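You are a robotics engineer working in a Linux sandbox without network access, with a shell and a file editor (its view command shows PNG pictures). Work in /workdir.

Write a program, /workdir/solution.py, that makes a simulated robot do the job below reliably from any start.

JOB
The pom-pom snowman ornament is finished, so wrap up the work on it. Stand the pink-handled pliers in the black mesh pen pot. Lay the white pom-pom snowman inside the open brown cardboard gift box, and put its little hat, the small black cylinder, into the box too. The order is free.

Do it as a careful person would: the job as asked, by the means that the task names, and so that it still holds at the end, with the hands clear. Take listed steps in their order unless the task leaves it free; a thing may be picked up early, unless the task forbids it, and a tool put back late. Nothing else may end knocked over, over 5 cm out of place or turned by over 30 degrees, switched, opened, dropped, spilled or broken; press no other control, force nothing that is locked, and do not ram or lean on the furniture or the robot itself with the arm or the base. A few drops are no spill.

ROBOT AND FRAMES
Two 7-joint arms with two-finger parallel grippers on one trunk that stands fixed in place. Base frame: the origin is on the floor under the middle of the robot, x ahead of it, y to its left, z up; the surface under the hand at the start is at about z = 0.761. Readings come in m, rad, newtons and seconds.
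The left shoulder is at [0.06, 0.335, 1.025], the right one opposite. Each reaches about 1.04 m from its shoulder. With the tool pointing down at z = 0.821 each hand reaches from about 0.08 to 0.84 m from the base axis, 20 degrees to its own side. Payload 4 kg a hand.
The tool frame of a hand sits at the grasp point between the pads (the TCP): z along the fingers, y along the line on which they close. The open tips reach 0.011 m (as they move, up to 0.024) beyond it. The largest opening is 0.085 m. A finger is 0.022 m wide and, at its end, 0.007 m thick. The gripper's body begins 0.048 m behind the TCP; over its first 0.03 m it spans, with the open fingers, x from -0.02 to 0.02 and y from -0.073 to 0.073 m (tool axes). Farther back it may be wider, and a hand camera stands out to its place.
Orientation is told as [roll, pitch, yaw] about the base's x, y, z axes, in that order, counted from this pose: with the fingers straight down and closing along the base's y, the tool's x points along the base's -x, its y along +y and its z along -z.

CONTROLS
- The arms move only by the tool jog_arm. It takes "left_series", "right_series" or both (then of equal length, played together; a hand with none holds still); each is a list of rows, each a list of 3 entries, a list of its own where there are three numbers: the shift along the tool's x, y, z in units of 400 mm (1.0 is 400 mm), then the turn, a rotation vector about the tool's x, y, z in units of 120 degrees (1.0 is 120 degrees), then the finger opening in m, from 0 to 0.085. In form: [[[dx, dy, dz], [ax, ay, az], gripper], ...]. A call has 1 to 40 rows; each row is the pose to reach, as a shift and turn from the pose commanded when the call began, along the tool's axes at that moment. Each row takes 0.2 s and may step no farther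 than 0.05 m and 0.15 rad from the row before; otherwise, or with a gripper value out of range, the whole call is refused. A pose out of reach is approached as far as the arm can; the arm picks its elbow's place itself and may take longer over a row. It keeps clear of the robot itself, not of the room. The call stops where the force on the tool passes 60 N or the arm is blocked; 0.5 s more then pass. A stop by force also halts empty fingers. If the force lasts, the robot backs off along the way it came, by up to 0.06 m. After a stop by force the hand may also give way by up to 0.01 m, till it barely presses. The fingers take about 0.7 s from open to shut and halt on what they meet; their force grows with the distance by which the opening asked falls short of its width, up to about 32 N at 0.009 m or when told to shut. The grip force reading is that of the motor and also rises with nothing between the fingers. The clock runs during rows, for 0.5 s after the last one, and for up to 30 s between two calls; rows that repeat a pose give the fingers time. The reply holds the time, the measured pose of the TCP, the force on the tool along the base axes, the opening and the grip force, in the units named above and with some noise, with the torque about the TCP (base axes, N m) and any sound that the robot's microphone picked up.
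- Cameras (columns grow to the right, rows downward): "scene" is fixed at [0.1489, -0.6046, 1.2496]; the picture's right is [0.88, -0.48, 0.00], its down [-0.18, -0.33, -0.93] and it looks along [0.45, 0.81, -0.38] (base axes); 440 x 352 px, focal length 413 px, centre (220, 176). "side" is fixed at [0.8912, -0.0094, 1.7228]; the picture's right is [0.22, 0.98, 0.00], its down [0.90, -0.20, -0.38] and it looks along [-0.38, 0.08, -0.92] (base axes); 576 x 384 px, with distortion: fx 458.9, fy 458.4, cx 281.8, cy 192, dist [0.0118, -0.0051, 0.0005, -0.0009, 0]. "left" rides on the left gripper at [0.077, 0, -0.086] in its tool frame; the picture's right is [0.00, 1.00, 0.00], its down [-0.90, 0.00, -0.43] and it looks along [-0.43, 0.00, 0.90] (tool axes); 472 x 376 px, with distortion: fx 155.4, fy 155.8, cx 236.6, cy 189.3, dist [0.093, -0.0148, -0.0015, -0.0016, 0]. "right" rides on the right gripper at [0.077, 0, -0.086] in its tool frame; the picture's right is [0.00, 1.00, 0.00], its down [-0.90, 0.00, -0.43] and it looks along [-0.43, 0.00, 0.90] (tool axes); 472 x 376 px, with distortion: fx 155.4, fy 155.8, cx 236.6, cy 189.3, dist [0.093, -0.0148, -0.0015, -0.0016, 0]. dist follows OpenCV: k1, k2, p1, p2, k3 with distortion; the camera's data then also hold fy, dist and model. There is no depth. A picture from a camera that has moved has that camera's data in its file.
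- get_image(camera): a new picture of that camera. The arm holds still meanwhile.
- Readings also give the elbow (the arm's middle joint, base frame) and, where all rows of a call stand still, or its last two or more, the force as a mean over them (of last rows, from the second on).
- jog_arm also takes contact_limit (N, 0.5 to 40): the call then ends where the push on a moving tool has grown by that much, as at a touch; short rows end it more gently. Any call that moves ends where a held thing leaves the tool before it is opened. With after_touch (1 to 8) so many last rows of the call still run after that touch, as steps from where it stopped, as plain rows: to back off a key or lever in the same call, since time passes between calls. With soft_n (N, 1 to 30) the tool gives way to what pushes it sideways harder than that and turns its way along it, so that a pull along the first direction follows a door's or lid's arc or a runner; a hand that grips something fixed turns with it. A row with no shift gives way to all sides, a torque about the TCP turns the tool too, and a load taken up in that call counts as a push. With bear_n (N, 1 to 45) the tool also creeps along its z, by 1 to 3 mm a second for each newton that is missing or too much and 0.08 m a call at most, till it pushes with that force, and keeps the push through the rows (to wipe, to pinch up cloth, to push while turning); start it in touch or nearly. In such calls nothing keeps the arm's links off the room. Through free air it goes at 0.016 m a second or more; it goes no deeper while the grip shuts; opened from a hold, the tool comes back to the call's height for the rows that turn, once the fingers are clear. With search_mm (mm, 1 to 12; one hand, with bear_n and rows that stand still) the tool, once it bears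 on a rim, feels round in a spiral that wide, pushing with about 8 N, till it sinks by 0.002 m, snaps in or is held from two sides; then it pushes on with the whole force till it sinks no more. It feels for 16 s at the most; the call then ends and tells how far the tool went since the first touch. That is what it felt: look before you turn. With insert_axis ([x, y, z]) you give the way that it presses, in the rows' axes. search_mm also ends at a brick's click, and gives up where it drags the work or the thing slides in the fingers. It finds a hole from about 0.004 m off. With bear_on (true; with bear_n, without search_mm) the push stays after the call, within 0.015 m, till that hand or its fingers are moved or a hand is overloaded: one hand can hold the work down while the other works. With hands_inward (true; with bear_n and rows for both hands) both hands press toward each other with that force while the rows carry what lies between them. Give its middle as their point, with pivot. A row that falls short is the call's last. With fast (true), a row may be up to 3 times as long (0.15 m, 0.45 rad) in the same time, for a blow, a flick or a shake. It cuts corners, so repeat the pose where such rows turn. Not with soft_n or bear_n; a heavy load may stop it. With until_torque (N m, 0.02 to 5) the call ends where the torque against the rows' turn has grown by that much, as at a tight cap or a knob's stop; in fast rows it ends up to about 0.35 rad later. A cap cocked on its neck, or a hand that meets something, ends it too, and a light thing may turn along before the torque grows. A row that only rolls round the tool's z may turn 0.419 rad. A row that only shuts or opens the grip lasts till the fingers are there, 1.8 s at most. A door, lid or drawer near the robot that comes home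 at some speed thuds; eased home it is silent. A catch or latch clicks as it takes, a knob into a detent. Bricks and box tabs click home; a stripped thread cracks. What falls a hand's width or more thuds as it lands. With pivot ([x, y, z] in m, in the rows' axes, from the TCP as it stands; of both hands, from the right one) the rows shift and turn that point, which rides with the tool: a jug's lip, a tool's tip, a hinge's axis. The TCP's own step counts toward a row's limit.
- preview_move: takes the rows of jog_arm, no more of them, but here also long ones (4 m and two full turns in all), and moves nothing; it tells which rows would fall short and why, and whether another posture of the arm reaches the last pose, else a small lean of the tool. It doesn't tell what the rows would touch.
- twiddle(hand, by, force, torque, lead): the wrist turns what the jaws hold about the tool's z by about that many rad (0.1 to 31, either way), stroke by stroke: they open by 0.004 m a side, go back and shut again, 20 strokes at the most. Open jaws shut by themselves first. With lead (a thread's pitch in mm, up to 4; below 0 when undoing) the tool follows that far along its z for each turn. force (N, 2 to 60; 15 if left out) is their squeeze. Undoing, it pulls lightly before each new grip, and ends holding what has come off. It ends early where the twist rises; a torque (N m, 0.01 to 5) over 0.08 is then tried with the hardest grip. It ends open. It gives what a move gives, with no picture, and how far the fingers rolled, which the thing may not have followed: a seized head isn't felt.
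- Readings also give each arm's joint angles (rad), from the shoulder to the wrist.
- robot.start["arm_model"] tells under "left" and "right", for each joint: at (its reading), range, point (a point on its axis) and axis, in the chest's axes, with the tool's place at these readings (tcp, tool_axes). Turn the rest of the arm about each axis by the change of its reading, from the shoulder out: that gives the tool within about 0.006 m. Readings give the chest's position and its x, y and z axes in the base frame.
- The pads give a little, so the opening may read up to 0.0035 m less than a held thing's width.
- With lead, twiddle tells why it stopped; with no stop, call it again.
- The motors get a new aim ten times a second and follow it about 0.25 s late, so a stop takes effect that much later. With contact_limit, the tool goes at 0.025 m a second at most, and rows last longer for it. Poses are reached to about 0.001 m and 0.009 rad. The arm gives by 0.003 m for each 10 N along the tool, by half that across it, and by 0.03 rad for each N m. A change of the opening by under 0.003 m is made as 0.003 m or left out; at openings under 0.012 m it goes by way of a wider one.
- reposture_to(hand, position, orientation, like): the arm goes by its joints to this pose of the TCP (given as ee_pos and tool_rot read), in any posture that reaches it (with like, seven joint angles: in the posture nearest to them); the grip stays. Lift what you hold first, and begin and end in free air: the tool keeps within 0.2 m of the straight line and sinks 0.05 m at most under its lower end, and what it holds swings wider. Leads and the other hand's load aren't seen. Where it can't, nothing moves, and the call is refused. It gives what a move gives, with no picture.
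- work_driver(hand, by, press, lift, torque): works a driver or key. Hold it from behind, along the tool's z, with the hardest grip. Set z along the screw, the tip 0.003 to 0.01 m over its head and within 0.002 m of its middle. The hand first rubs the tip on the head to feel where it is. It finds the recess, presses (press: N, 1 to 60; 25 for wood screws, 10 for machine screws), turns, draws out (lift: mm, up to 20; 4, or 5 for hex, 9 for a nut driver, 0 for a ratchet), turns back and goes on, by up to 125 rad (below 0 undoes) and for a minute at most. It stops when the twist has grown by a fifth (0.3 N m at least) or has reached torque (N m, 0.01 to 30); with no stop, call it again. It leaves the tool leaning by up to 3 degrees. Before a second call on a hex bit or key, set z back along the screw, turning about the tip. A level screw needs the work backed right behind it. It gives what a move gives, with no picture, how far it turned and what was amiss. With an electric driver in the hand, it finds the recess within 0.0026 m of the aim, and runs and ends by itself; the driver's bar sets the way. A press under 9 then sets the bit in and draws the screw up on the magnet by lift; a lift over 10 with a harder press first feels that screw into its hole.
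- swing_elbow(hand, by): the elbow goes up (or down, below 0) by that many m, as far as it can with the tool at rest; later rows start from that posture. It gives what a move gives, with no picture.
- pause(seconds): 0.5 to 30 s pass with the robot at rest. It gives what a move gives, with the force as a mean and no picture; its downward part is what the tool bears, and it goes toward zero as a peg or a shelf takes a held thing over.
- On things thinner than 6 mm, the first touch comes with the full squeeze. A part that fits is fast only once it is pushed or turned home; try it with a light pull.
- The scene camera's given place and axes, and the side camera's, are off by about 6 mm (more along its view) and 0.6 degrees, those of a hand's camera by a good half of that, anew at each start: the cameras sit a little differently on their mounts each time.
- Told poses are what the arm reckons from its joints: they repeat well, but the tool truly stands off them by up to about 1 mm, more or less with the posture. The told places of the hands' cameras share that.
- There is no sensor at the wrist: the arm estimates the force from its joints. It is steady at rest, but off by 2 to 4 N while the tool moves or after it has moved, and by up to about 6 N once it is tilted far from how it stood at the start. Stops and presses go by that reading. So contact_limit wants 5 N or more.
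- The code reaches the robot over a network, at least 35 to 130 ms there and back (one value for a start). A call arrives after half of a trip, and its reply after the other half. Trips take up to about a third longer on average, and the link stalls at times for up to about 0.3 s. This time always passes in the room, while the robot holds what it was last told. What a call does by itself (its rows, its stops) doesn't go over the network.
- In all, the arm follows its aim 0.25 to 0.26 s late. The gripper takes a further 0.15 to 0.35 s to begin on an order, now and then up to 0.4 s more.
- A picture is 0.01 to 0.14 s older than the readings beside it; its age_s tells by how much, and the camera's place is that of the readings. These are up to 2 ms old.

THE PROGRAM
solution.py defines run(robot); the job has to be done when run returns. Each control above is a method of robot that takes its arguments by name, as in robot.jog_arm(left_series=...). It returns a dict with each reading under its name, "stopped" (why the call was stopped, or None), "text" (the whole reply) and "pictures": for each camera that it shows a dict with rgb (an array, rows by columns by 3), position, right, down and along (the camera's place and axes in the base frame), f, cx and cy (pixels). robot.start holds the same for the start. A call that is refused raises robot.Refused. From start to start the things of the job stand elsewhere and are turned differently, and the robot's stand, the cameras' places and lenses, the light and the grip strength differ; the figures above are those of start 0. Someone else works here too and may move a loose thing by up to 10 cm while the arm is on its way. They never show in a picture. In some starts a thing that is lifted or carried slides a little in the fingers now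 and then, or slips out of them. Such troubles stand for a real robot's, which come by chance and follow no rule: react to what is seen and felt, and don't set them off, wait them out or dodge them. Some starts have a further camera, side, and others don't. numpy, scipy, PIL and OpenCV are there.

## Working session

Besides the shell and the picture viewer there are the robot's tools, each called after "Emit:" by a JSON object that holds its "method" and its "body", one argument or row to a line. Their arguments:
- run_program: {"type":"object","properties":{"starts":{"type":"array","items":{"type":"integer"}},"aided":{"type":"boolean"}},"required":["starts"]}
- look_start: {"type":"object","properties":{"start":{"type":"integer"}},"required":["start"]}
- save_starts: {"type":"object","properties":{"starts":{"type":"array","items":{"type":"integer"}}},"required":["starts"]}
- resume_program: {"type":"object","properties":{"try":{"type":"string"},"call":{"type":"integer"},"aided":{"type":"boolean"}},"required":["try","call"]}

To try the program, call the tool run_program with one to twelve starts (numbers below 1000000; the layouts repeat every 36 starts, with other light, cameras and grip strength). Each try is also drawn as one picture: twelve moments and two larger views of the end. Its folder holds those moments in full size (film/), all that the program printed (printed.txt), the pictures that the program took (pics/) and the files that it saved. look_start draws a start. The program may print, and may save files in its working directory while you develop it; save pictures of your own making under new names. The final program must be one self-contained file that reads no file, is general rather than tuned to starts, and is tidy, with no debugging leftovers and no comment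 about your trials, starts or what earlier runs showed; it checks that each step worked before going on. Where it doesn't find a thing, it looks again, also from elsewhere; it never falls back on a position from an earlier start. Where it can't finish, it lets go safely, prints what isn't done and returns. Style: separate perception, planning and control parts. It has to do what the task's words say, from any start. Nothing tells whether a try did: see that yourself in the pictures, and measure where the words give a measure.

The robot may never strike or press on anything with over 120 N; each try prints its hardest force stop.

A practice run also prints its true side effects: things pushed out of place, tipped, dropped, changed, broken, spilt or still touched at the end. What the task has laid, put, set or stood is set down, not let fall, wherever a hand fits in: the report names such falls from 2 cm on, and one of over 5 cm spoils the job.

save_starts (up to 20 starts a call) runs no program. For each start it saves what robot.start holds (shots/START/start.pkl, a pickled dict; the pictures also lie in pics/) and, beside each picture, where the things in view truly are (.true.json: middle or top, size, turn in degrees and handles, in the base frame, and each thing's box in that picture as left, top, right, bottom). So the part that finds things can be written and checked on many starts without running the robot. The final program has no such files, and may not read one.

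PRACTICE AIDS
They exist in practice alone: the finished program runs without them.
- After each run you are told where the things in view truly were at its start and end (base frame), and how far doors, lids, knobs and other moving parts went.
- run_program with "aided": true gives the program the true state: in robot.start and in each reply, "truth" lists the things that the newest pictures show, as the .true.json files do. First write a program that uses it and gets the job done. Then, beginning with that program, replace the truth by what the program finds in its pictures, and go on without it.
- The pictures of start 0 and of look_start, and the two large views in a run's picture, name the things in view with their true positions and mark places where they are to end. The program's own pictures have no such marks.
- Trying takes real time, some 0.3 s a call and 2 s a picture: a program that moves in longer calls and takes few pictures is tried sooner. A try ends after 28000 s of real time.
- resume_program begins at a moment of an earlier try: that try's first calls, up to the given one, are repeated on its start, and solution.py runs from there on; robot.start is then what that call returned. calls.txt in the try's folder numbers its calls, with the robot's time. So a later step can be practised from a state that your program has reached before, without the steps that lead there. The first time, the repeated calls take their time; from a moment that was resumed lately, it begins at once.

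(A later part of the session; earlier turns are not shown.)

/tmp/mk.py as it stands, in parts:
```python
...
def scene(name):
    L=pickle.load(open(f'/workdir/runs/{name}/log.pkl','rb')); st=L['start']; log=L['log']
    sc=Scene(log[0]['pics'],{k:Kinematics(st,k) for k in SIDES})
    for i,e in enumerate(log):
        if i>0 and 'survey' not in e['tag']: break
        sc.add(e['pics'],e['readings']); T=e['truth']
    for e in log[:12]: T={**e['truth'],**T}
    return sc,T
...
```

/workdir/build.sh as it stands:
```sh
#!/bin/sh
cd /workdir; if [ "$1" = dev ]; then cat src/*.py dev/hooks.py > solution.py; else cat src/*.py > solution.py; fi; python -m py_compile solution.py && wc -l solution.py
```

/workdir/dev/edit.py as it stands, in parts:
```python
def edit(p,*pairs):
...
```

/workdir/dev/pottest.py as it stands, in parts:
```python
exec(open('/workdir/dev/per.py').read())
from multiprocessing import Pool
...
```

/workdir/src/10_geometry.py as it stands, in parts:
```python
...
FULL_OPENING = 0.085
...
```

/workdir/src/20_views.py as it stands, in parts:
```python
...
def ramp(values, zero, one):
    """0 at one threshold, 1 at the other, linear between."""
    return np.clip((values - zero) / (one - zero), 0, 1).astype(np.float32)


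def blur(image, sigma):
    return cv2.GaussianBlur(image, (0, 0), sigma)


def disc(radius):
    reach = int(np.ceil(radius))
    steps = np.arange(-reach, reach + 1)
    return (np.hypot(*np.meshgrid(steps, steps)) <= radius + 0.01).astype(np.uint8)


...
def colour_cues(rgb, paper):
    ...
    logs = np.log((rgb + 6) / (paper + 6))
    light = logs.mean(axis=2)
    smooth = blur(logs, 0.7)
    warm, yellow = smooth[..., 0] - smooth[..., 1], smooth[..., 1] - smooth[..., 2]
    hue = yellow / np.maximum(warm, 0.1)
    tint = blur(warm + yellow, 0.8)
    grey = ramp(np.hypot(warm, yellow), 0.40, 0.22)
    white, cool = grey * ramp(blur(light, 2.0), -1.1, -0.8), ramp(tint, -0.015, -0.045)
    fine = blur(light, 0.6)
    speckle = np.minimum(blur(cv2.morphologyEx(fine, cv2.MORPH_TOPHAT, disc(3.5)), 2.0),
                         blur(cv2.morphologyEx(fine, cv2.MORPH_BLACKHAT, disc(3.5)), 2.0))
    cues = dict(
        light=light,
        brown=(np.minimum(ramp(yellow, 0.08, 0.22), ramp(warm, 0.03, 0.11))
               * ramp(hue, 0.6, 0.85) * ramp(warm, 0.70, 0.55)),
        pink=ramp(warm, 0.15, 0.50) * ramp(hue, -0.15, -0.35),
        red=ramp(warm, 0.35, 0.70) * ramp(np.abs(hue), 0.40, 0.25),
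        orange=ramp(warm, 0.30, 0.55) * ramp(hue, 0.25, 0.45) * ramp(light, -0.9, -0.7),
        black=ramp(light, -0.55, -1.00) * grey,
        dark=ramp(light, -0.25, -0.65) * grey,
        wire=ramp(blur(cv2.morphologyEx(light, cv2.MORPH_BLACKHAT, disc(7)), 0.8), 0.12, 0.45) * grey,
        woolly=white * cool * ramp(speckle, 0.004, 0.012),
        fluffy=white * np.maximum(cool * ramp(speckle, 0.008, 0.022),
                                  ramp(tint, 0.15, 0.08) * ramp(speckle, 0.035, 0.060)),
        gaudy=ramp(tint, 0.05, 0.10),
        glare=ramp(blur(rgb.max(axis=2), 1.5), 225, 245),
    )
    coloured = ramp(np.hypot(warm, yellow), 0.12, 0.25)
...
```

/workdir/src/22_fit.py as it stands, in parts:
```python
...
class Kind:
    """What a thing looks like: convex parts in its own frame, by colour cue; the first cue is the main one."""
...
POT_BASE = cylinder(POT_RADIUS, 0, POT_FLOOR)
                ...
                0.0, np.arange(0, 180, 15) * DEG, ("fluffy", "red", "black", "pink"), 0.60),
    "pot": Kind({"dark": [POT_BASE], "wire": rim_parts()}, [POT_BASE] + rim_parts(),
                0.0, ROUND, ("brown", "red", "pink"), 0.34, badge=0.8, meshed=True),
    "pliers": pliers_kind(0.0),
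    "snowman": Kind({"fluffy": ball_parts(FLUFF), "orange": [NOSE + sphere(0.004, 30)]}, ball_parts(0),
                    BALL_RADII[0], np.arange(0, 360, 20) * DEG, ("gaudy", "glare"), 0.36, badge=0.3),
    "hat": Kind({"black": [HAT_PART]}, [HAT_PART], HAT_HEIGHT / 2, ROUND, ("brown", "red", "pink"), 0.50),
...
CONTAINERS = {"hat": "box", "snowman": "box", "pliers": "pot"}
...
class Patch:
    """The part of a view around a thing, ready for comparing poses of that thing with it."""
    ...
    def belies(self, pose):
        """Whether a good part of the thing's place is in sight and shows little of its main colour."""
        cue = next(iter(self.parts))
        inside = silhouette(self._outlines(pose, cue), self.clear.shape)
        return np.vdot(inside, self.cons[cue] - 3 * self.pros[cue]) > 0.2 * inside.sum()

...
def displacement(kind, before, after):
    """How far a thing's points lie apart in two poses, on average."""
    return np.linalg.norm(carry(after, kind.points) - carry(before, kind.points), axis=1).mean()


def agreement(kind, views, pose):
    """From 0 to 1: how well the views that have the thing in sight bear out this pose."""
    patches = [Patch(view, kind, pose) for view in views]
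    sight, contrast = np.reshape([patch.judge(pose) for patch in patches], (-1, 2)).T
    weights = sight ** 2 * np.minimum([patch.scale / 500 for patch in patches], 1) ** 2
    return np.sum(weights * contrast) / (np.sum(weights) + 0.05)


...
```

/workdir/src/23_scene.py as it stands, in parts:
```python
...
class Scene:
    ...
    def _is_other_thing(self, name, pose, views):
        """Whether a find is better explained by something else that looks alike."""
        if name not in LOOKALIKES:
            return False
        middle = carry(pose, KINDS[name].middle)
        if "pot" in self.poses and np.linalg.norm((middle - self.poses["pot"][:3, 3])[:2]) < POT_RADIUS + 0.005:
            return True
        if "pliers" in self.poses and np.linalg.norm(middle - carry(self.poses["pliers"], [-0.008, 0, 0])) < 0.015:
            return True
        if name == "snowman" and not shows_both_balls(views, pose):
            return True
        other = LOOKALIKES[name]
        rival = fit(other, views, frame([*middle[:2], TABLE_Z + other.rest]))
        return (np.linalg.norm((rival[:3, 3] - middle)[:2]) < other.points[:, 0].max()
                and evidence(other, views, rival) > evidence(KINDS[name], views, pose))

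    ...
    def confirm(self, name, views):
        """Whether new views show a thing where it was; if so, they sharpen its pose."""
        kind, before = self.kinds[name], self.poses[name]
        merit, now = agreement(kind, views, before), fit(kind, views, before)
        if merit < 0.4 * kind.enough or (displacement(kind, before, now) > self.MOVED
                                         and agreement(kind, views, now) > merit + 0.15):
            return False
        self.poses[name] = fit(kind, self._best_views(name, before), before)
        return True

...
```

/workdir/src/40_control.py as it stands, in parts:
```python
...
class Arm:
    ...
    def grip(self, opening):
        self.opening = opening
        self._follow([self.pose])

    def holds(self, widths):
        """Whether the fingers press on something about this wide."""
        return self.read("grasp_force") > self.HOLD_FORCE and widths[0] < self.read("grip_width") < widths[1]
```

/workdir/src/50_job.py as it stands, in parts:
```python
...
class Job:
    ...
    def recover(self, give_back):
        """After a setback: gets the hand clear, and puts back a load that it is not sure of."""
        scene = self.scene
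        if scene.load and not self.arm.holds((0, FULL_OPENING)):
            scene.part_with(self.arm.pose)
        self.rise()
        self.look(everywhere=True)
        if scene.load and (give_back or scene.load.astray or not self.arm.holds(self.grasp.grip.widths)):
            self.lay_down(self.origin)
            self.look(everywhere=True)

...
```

```bash
cd /workdir && cp /tmp/20.bak src/20_views.py && python - <<'E' &&
import sys; sys.path.insert(0,'/workdir/dev')
from edit import edit
edit('src/20_views.py',
(('        dark=ramp(light','        woolly='),'''        mesh=np.maximum(dark, lines),
        wire=np.maximum(lines, dark - cv2.erode(dark, disc(3))),
'''),
('    fine = blur(light, 0.6)\n','''    dark = ramp(light, -0.25, -0.65) * grey
    lines = ramp(blur(cv2.morphologyEx(light, cv2.MORPH_BLACKHAT, disc(7)), 0.8), 0.12, 0.45) * grey
    fine = blur(light, 0.6)
'''))
edit('src/22_fit.py',('Kind({"dark": [POT_BASE]','Kind({"mesh": [POT_BASE]'),('0.34, badge=0.8, meshed','0.42, badge=0.8, meshed'),
('("gaudy", "glare"), 0.36, badge','("gaudy", "glare"), 0.38, badge'))
edit('src/23_scene.py',
(('        if merit < 0.4 * kind.enough or (','            return False\n        self.poses[name] = fit'),'''        gone = merit < 0.4 * kind.enough and (name in CONTAINERS.values()
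                                              or any(Patch(view, kind, before).belies(before) for view in views))
        if gone or (displacement(kind, before, now) > self.MOVED and agreement(kind, views, now) > merit + 0.15):
'''))
edit('src/40_control.py',
('''    def holds(self, widths):
''','''    def is_empty(self):
        """Whether nothing is between the fingers; if they feel nothing, they close further to make sure."""
        if not self.holds():
            self.grip(self.opening / 2)
        return not self.holds()

    def holds(self, widths=(0, FULL_OPENING)):
'''))
edit('src/50_job.py',('if scene.load and not self.arm.holds((0, FULL_OPENING)):','if scene.load and self.arm.is_empty():'))
E
grep -n "dark" src/*.py; cat src/21_calibration.py; cat src/10_geometry.py
```

```text
src/20_views.py:166:    dark = ramp(light, -0.25, -0.65) * grey
src/20_views.py:179:        mesh=np.maximum(dark, lines),
src/20_views.py:180:        wire=np.maximum(lines, dark - cv2.erode(dark, disc(3))),


class Calibration:
    """Corrects how the cameras sit on their mounts, so that their views of the table agree."""

    GRID = Grid(*WORK_AREA, 0.0015)
    MARK_Z = TABLE_Z + 0.004
    PARTNERS = 12       # earlier views that each new one is compared with
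    VIEWS = 24          # that are enough

    def __init__(self, cameras):
        self.cameras = list(cameras)
        self.mounts = {name: np.eye(4) for name in cameras}
        self.spread = np.array([[0.003, 0.003, 0.006] + [0.35 * DEG] * 3 if name in SIDES else
                                [0.005, 0.005, 0.010] + [0.6 * DEG] * 3 for name in cameras])
        self.flats, self.matches, self.count = [], [], 0

    def _flatten(self, view):
        """The view laid flat on the table with its contrast evened out, and where it is of use."""
        plane = self.GRID.plane(self.MARK_Z)
        pixel_size = np.maximum(view.depth(plane), 0) ** 1.5 / view.focal[0] / np.sqrt(view.pose[2, 3] - TABLE_Z)
        usable = (view.sample(view.clear, plane) > 0.99) & (pixel_size < 0.0045)
        light = blur(view.sample(view.light, plane), 1.3)
        image = np.uint8(np.clip(128 + 350 * (light - blur(light, 5)), 0, 255))
        return image, cv2.erode(np.uint8(usable), disc(10))

    def _sightings(self, view, pose, cells):
        """Camera number, told camera pose and ray for cells of a view that was flattened from a pose."""
        points = np.c_[self.GRID.low + cells[:, ::-1] * self.GRID.cell, np.full(len(cells), self.MARK_Z)]
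        return (np.full(len(cells), self.cameras.index(view.name)),
                np.repeat(view.told_pose[None], len(cells), axis=0), carry(np.linalg.inv(pose), points))

    def learn(self, views):
        if self.count < self.VIEWS:
            self.count += len(views)
            for view in views:
                self._match(view)
            self._solve()

    def _match(self, view):
        """Finds the view's marks on the table again in earlier views."""
        image, usable = self._flatten(view)
        corners = cv2.goodFeaturesToTrack(image, 200, 0.02, 10, mask=usable, blockSize=9)
        if corners is None:
            return
        for other, other_pose, other_image, other_usable in self.flats:
            marks = corners[other_usable[tuple(corners[:, 0, ::-1].astype(int).T)] > 0, 0]
            if len(marks) == 0:
                continue
            found = cv2.calcOpticalFlowPyrLK(image, other_image, marks, None, maxLevel=1)[0]
            back = cv2.calcOpticalFlowPyrLK(other_image, image, found, None, maxLevel=1)[0]
            good = (np.linalg.norm(back - marks, axis=1) < 0.5) & (np.linalg.norm(found - marks, axis=1) < 20)
            for k in np.flatnonzero(good):
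                patches = (cv2.getRectSubPix(image, (21, 21), marks[k].tolist()),
                           cv2.getRectSubPix(other_image, (21, 21), found[k].tolist()))
                good[k] = cv2.matchTemplate(*patches, cv2.TM_CCOEFF_NORMED)[0, 0] > 0.8
            if good.any():
                self.matches.append(self._sightings(view, view.pose, marks[good])
                                    + self._sightings(other, other_pose, found[good]))
        self.flats = self.flats[1 - self.PARTNERS:] + [(view, view.pose, image, usable)]

    def _mounts(self, values):
        return np.array([frame(step[:3], turn(step[3:])) for step in values.reshape(-1, 6) * self.spread])

    def _on_table(self, values, cameras, told_poses, rays):
        poses = told_poses @ self._mounts(values)[cameras]
        directions = np.einsum("nij,nj->ni", poses[:, :3, :3], rays)
        slopes = directions[:, :2] / -directions[:, 2:]
        return poses[:, :2, 3] + slopes * (poses[:, 2:3, 3] - self.MARK_Z), slopes

    def _solve(self):
        """Robust least squares; a mark's unknown height only shifts it along the parallax."""
        if not self.matches:
            return
        columns = [np.concatenate(column) for column in zip(*self.matches)]
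        values = np.zeros(self.spread.size)
        parallax = self._on_table(values, *columns[:3])[1] - self._on_table(values, *columns[3:])[1]
        amount = np.linalg.norm(parallax, axis=1)
        along = parallax / np.maximum(amount, 1e-6)[:, None]

        def gaps(values):
            gap = self._on_table(values, *columns[:3])[0] - self._on_table(values, *columns[3:])[0]
            return np.r_[gap[:, 0] * along[:, 1] - gap[:, 1] * along[:, 0], np.sum(gap * along, axis=1)]

        base = gaps(values)
        slopes = np.array([gaps(step) - base for step in np.eye(len(values))]).T
        for tolerance in np.geomspace(0.008, 0.001, 30):
            scale = np.r_[np.full(len(amount), tolerance), np.hypot(tolerance, 0.005 * amount)]
            weighted = 0.2 * slopes.T / (scale ** 2 + (base + slopes @ values) ** 2)
            values = -np.linalg.solve(weighted @ slopes + np.eye(len(values)), weighted @ base)
        self.mounts.update(zip(self.cameras, self._mounts(values)))
# ======================================================================================
# Geometry
# ======================================================================================

TABLE_Z = 0.761
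SAFE_Z = TABLE_Z + 0.120    # over everything that stands on the table
FULL_OPENING = 0.085
SIDES = {"left": 1, "right": -1}
UP = np.array([0.0, 0.0, 1.0])
DEG = np.pi / 180

BOX_SIZE = np.array([0.125, 0.085, 0.070])      # frame: middle of the underside, x lengthwise
BOX_WALL, BOX_FLOOR = 0.003, 0.004
POT_RADIUS, POT_HEIGHT, POT_FLOOR = 0.040, 0.098, 0.004     # frame: middle of the underside
HAT_RADIUS, HAT_HEIGHT = 0.0125, 0.022          # frame: its middle
BALL_CENTRES = np.array([[0, 0, 0], [0.046, 0, -0.005]])    # snowman: body, head
BALL_RADII = np.array([0.026, 0.021])
FLUFF = 0.003                                   # loose yarn around each ball
NOSE = np.array([0.044, -0.004, 0.019])
HANDLE_RADIUS = 0.005                           # pliers' frame: tip of the jaws, handles along -x
HANDLE_LINE = np.array([[-0.050, 0.0065], [-0.0685, 0.014], [-0.0885, 0.0204], [-0.1085, 0.0224],
                        [-0.1285, 0.0202], [-0.149, 0.016]])
PLIERS_PIVOT = np.array([-0.0225, 0.0, 0.0])


def frame(position=(0, 0, 0), rotation=np.eye(3)):
    """A pose, or a stack of poses."""
    pose = np.zeros(np.broadcast_shapes(np.shape(position)[:-1], rotation.shape[:-2]) + (4, 4))
    pose[..., :3, :3], pose[..., :3, 3], pose[..., 3, 3] = rotation, position, 1
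    return pose


def carry(pose, points):
    """Points of a frame, expressed in its parent; pose may be a stack of poses."""
    moved = np.asarray(points) @ np.swapaxes(pose[..., :3, :3], -1, -2)
    return moved + (pose[:3, 3] if pose.ndim == 2 else pose[:, None, :3, 3])


def shifted(pose, shift):
    return frame(pose[..., :3, 3] + shift, pose[..., :3, :3])


def raised(pose, rise):
    return shifted(pose, np.multiply.outer(rise, UP))


def lowest(pose, points):
    """The height of the lowest of some points of a frame."""
    return (pose[..., 2, :3] @ points.T).min(axis=-1) + pose[..., 2, 3]


def turn(vector):
    return Rotation.from_rotvec(vector).as_matrix()


def yaw_pitch_roll(yaw, pitch, roll):
    return Rotation.from_euler("ZYX", np.stack(np.broadcast_arrays(yaw, pitch, roll), axis=-1)).as_matrix()


def turn_vector(rotation):
    return Rotation.from_matrix(rotation).as_rotvec()


def level(angle):
    """The horizontal unit vector with this heading."""
    return np.stack([np.cos(angle), np.sin(angle), np.zeros_like(angle)], axis=-1)


def heading(vector):
    return np.arctan2(vector[..., 1], vector[..., 0])


def dot(a, b):
    return np.sum(a * b, axis=-1)


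def wrap(angle):
    return (angle + np.pi) % (2 * np.pi) - np.pi


def lean(angle, toward):
    """The turn that swings a downward axis by an angle toward a heading."""
    return turn(angle * level(toward - np.pi / 2))


def hand_down(camera_heading, pitch=0.0, roll=0.0):
    """Tool axes with the fingers down and the camera on the side of a heading; pitch swings them to that side."""
    return yaw_pitch_roll(camera_heading, -pitch, np.pi + roll)


def gap_between(a, b):
    """Distance and angle between two poses."""
    return (np.linalg.norm(a[:3, 3] - b[:3, 3]),
            np.linalg.norm(turn_vector(a[:3, :3].T @ b[:3, :3])))


def combinations(*choices):
    return np.array(list(itertools.product(*choices)), float)


def cuboid(xs, ys, zs):
    return combinations(xs, ys, zs)


def circle(radius, z=0.0, count=24):
    angles = np.linspace(0, 2 * np.pi, count, endpoint=False)
    return np.c_[radius * np.cos(angles), radius * np.sin(angles), np.full(count, z)]


def cylinder(radius, bottom, top, count=24):
    return np.r_[circle(radius, bottom, count), circle(radius, top, count)]


def sphere(radius, count=120):
    z = np.linspace(-1, 1, count)
    angles = np.arange(count) * np.pi * (3 - np.sqrt(5))
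    return radius * np.c_[np.sqrt(1 - z * z) * np.cos(angles), np.sqrt(1 - z * z) * np.sin(angles), z]


def tip_reach(opening):
    """How far the fingertips stand beyond the TCP; they move on an arc."""
    return np.sqrt(0.0575 ** 2 - (opening / 2 - 0.0055) ** 2) - 0.033


def finger_sections(opening):
    """The links of one finger and half of the palm: (half width in x, outline in tool y, z)."""
    pad = np.array([opening / 2, tip_reach(opening)])
    elbow, crank = pad + [0.026, -0.051], np.array([0.062, pad[1] - 0.098])
    knuckle, root = pad + [0.008, -0.044], np.array([0.013, -0.077])
    across = np.array([0.006, 0.0])
    return [
        (0.011, pad + [[0, 0], [0.008, 0], [0.0145, -0.012], [0.0145, -0.040], [0, -0.040]]),
        (0.0135, pad + [[0, -0.040], [0.0145, -0.039], [0.027, -0.043], [0.032, -0.051], [0, -0.051]]),
        (0.0135, np.array([elbow - across, elbow + across, crank + across, crank - across])),
        (0.0195, np.array([knuckle + [0, 0.005], knuckle + across, root + across, root - across,
                           knuckle - across])),
        (0.020, np.array([[0, -0.048], [0.024, -0.048], [0.042, -0.080], [0, -0.080]])),
    ]


def gripper_parts(opening):
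    """Convex parts of fingers and palm in the tool frame."""
    return [np.array([[x, side * y, z] for x in (-half, half) for y, z in outline])
            for side in (1, -1) for half, outline in finger_sections(opening)]


WRIST_PARTS = [cylinder(0.043, -0.140, -0.080, 12), cylinder(0.047, -0.350, -0.140, 12),
               cuboid((0.035, 0.105), (-0.025, 0.025), (-0.125, -0.075))]


@functools.cache
def hand_points(opening, spacing=0.005):
    """Points on the outside of the whole hand in the tool frame."""
    points = []
    for half, outline in finger_sections(opening):
        for a, b in zip(outline, np.roll(outline, -1, axis=0)):
            count = int(np.ceil(np.linalg.norm(b - a) / spacing))
            for y, z in np.linspace(a, b, count, endpoint=False):
                points.append(cuboid((-half, 0, half), (-y, y), (z,)))
    points += [circle(0.040 if z > -0.14 else 0.047, z, 12) for z in np.arange(-0.09, -0.36, -0.03)]
    points.append(cuboid(np.linspace(0.06, 0.105, 4), (-0.025, 0, 0.025), (-0.125, -0.075)))
    return np.concatenate(points)


class Kinematics:
    """One arm's joints, from the model that the robot tells at the start."""

    STRETCH = 0.728     # farthest comfortable distance from the shoulder to the wrist

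    def __init__(self, start, side):
        model = start["arm_model"][side]
        chest = frame(start["chest position"], np.array(start["chest axes"]).T)
        self.rest, self.limits = np.array(model["at"]), np.array(model["range"])
        self.points = carry(chest, model["point"])
        self.axes = np.array(model["axis"]) @ chest[:3, :3].T
        self.axes /= np.linalg.norm(self.axes, axis=1, keepdims=True)
        tool_axes = Rotation.from_matrix(np.array(model["tool_axes"]).T).as_matrix()
        self.tool = chest @ frame(model["tcp"], tool_axes)
        self.shoulder = self.points[1]
        self.hand_length = (self.tool[:3, 3] - self.points[5]) @ self.tool[:3, 2]
        self.upper_arm, self.forearm = np.linalg.norm(np.diff(self.points[1::2], axis=0), axis=1)
        self.spin = self.axes[0, 2]

    def chain(self, joints):
        """The tool pose, and each joint's point and axis."""
        rotation, shift = np.eye(3), np.zeros(3)
        points, axes = np.empty((7, 3)), np.empty((7, 3))
        for i, step in enumerate(turn(self.axes * (joints - self.rest)[:, None])):
            points[i], axes[i] = rotation @ self.points[i] + shift, rotation @ self.axes[i]
            rotation = rotation @ step
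            shift = points[i] - rotation @ self.points[i]
        return frame(shift, rotation) @ self.tool, points, axes

    def wrist(self, poses):
        """The wrist's place as seen from the shoulder."""
        return poses[..., :3, 3] - self.hand_length * poses[..., :3, 2] - self.shoulder

    def stretch(self, poses):
        return np.linalg.norm(self.wrist(poses), axis=-1)

    def within_reach(self, pose):
        """The pose, drawn in level toward the shoulder as far as the arm needs."""
        wrist = self.wrist(pose)
        excess = np.hypot(*wrist[:2]) - np.sqrt(max(self.STRETCH ** 2 - wrist[2] ** 2, 0))
        return shifted(pose, -max(excess, 0) * level(heading(wrist)))

    def wrist_angles(self, poses):
        """The last three joints' angles when the elbow stands straight over the line from shoulder to wrist."""
        wrist = self.wrist(poses)
        stretch = np.linalg.norm(wrist, axis=-1, keepdims=True)
        dip = np.arccos(np.clip((self.forearm ** 2 + stretch ** 2 - self.upper_arm ** 2)
                                / (2 * self.forearm * stretch), -1, 1))
        normal = level(heading(wrist) + np.pi / 2)
        forearm = (np.cos(dip) * wrist + np.sin(dip) * np.cross(normal, wrist)) / stretch
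        hinge = np.cross(forearm, poses[..., :3, 2])
        hinge *= np.where(dot(hinge, normal) < 0, -1, 1)[..., None] / np.linalg.norm(hinge, axis=-1, keepdims=True)
        return (np.arctan2(dot(np.cross(normal, hinge), forearm), dot(normal, hinge)),
                np.arctan2(dot(np.cross(forearm, poses[..., :3, 2]), hinge), dot(forearm, poses[..., :3, 2])),
                np.arctan2(dot(poses[..., :3, 0], hinge), -dot(poses[..., :3, 1], hinge)))

    def solve(self, pose):
        """Joint angles with the elbow up that put the tool at a pose, or None."""
        if self.stretch(pose) > self.STRETCH + 0.004:
            return None
        wrist = self.wrist(pose)
        bend = 2 * np.arccos(min(np.linalg.norm(wrist) / (self.upper_arm + self.forearm), 0.99))
        slope = np.arctan2(np.hypot(wrist[0], wrist[1]), wrist[2]) - 0.43 * bend
        twist, flex, roll = self.wrist_angles(pose)
        joints = np.array([self.spin * heading(wrist), slope, 0, bend, -self.spin * twist, flex, self.spin * roll])
        for _ in range(60):
            tool, points, axes = self.chain(joints)
            error = np.r_[pose[:3, 3] - tool[:3, 3], 0.3 * turn_vector(pose[:3, :3] @ tool[:3, :3].T)]
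            if np.linalg.norm(error) < 5e-4:
                return joints if abs(joints[2]) < 0.5 else None
            jacobian = np.r_[np.cross(axes, tool[:3, 3] - points).T, 0.3 * axes.T]
            step = jacobian.T @ np.linalg.solve(jacobian @ jacobian.T + 1e-4 * np.eye(6), error)
            joints = np.clip(joints + step * min(1, 0.3 / np.abs(step).max()),
                             self.limits[:, 0] + 0.08, self.limits[:, 1] - 0.08)
        return None


def tool_pose(readings, side):
    rotation = Rotation.from_euler("xyz", readings[side + "_tool_rot"]).as_matrix()
    return frame(readings[side + "_ee_pos"], rotation @ hand_down(np.pi))
```

```bash
cd /workdir && ./build.sh dev && python -c "import solution"
```

```text
1859 solution.py
```

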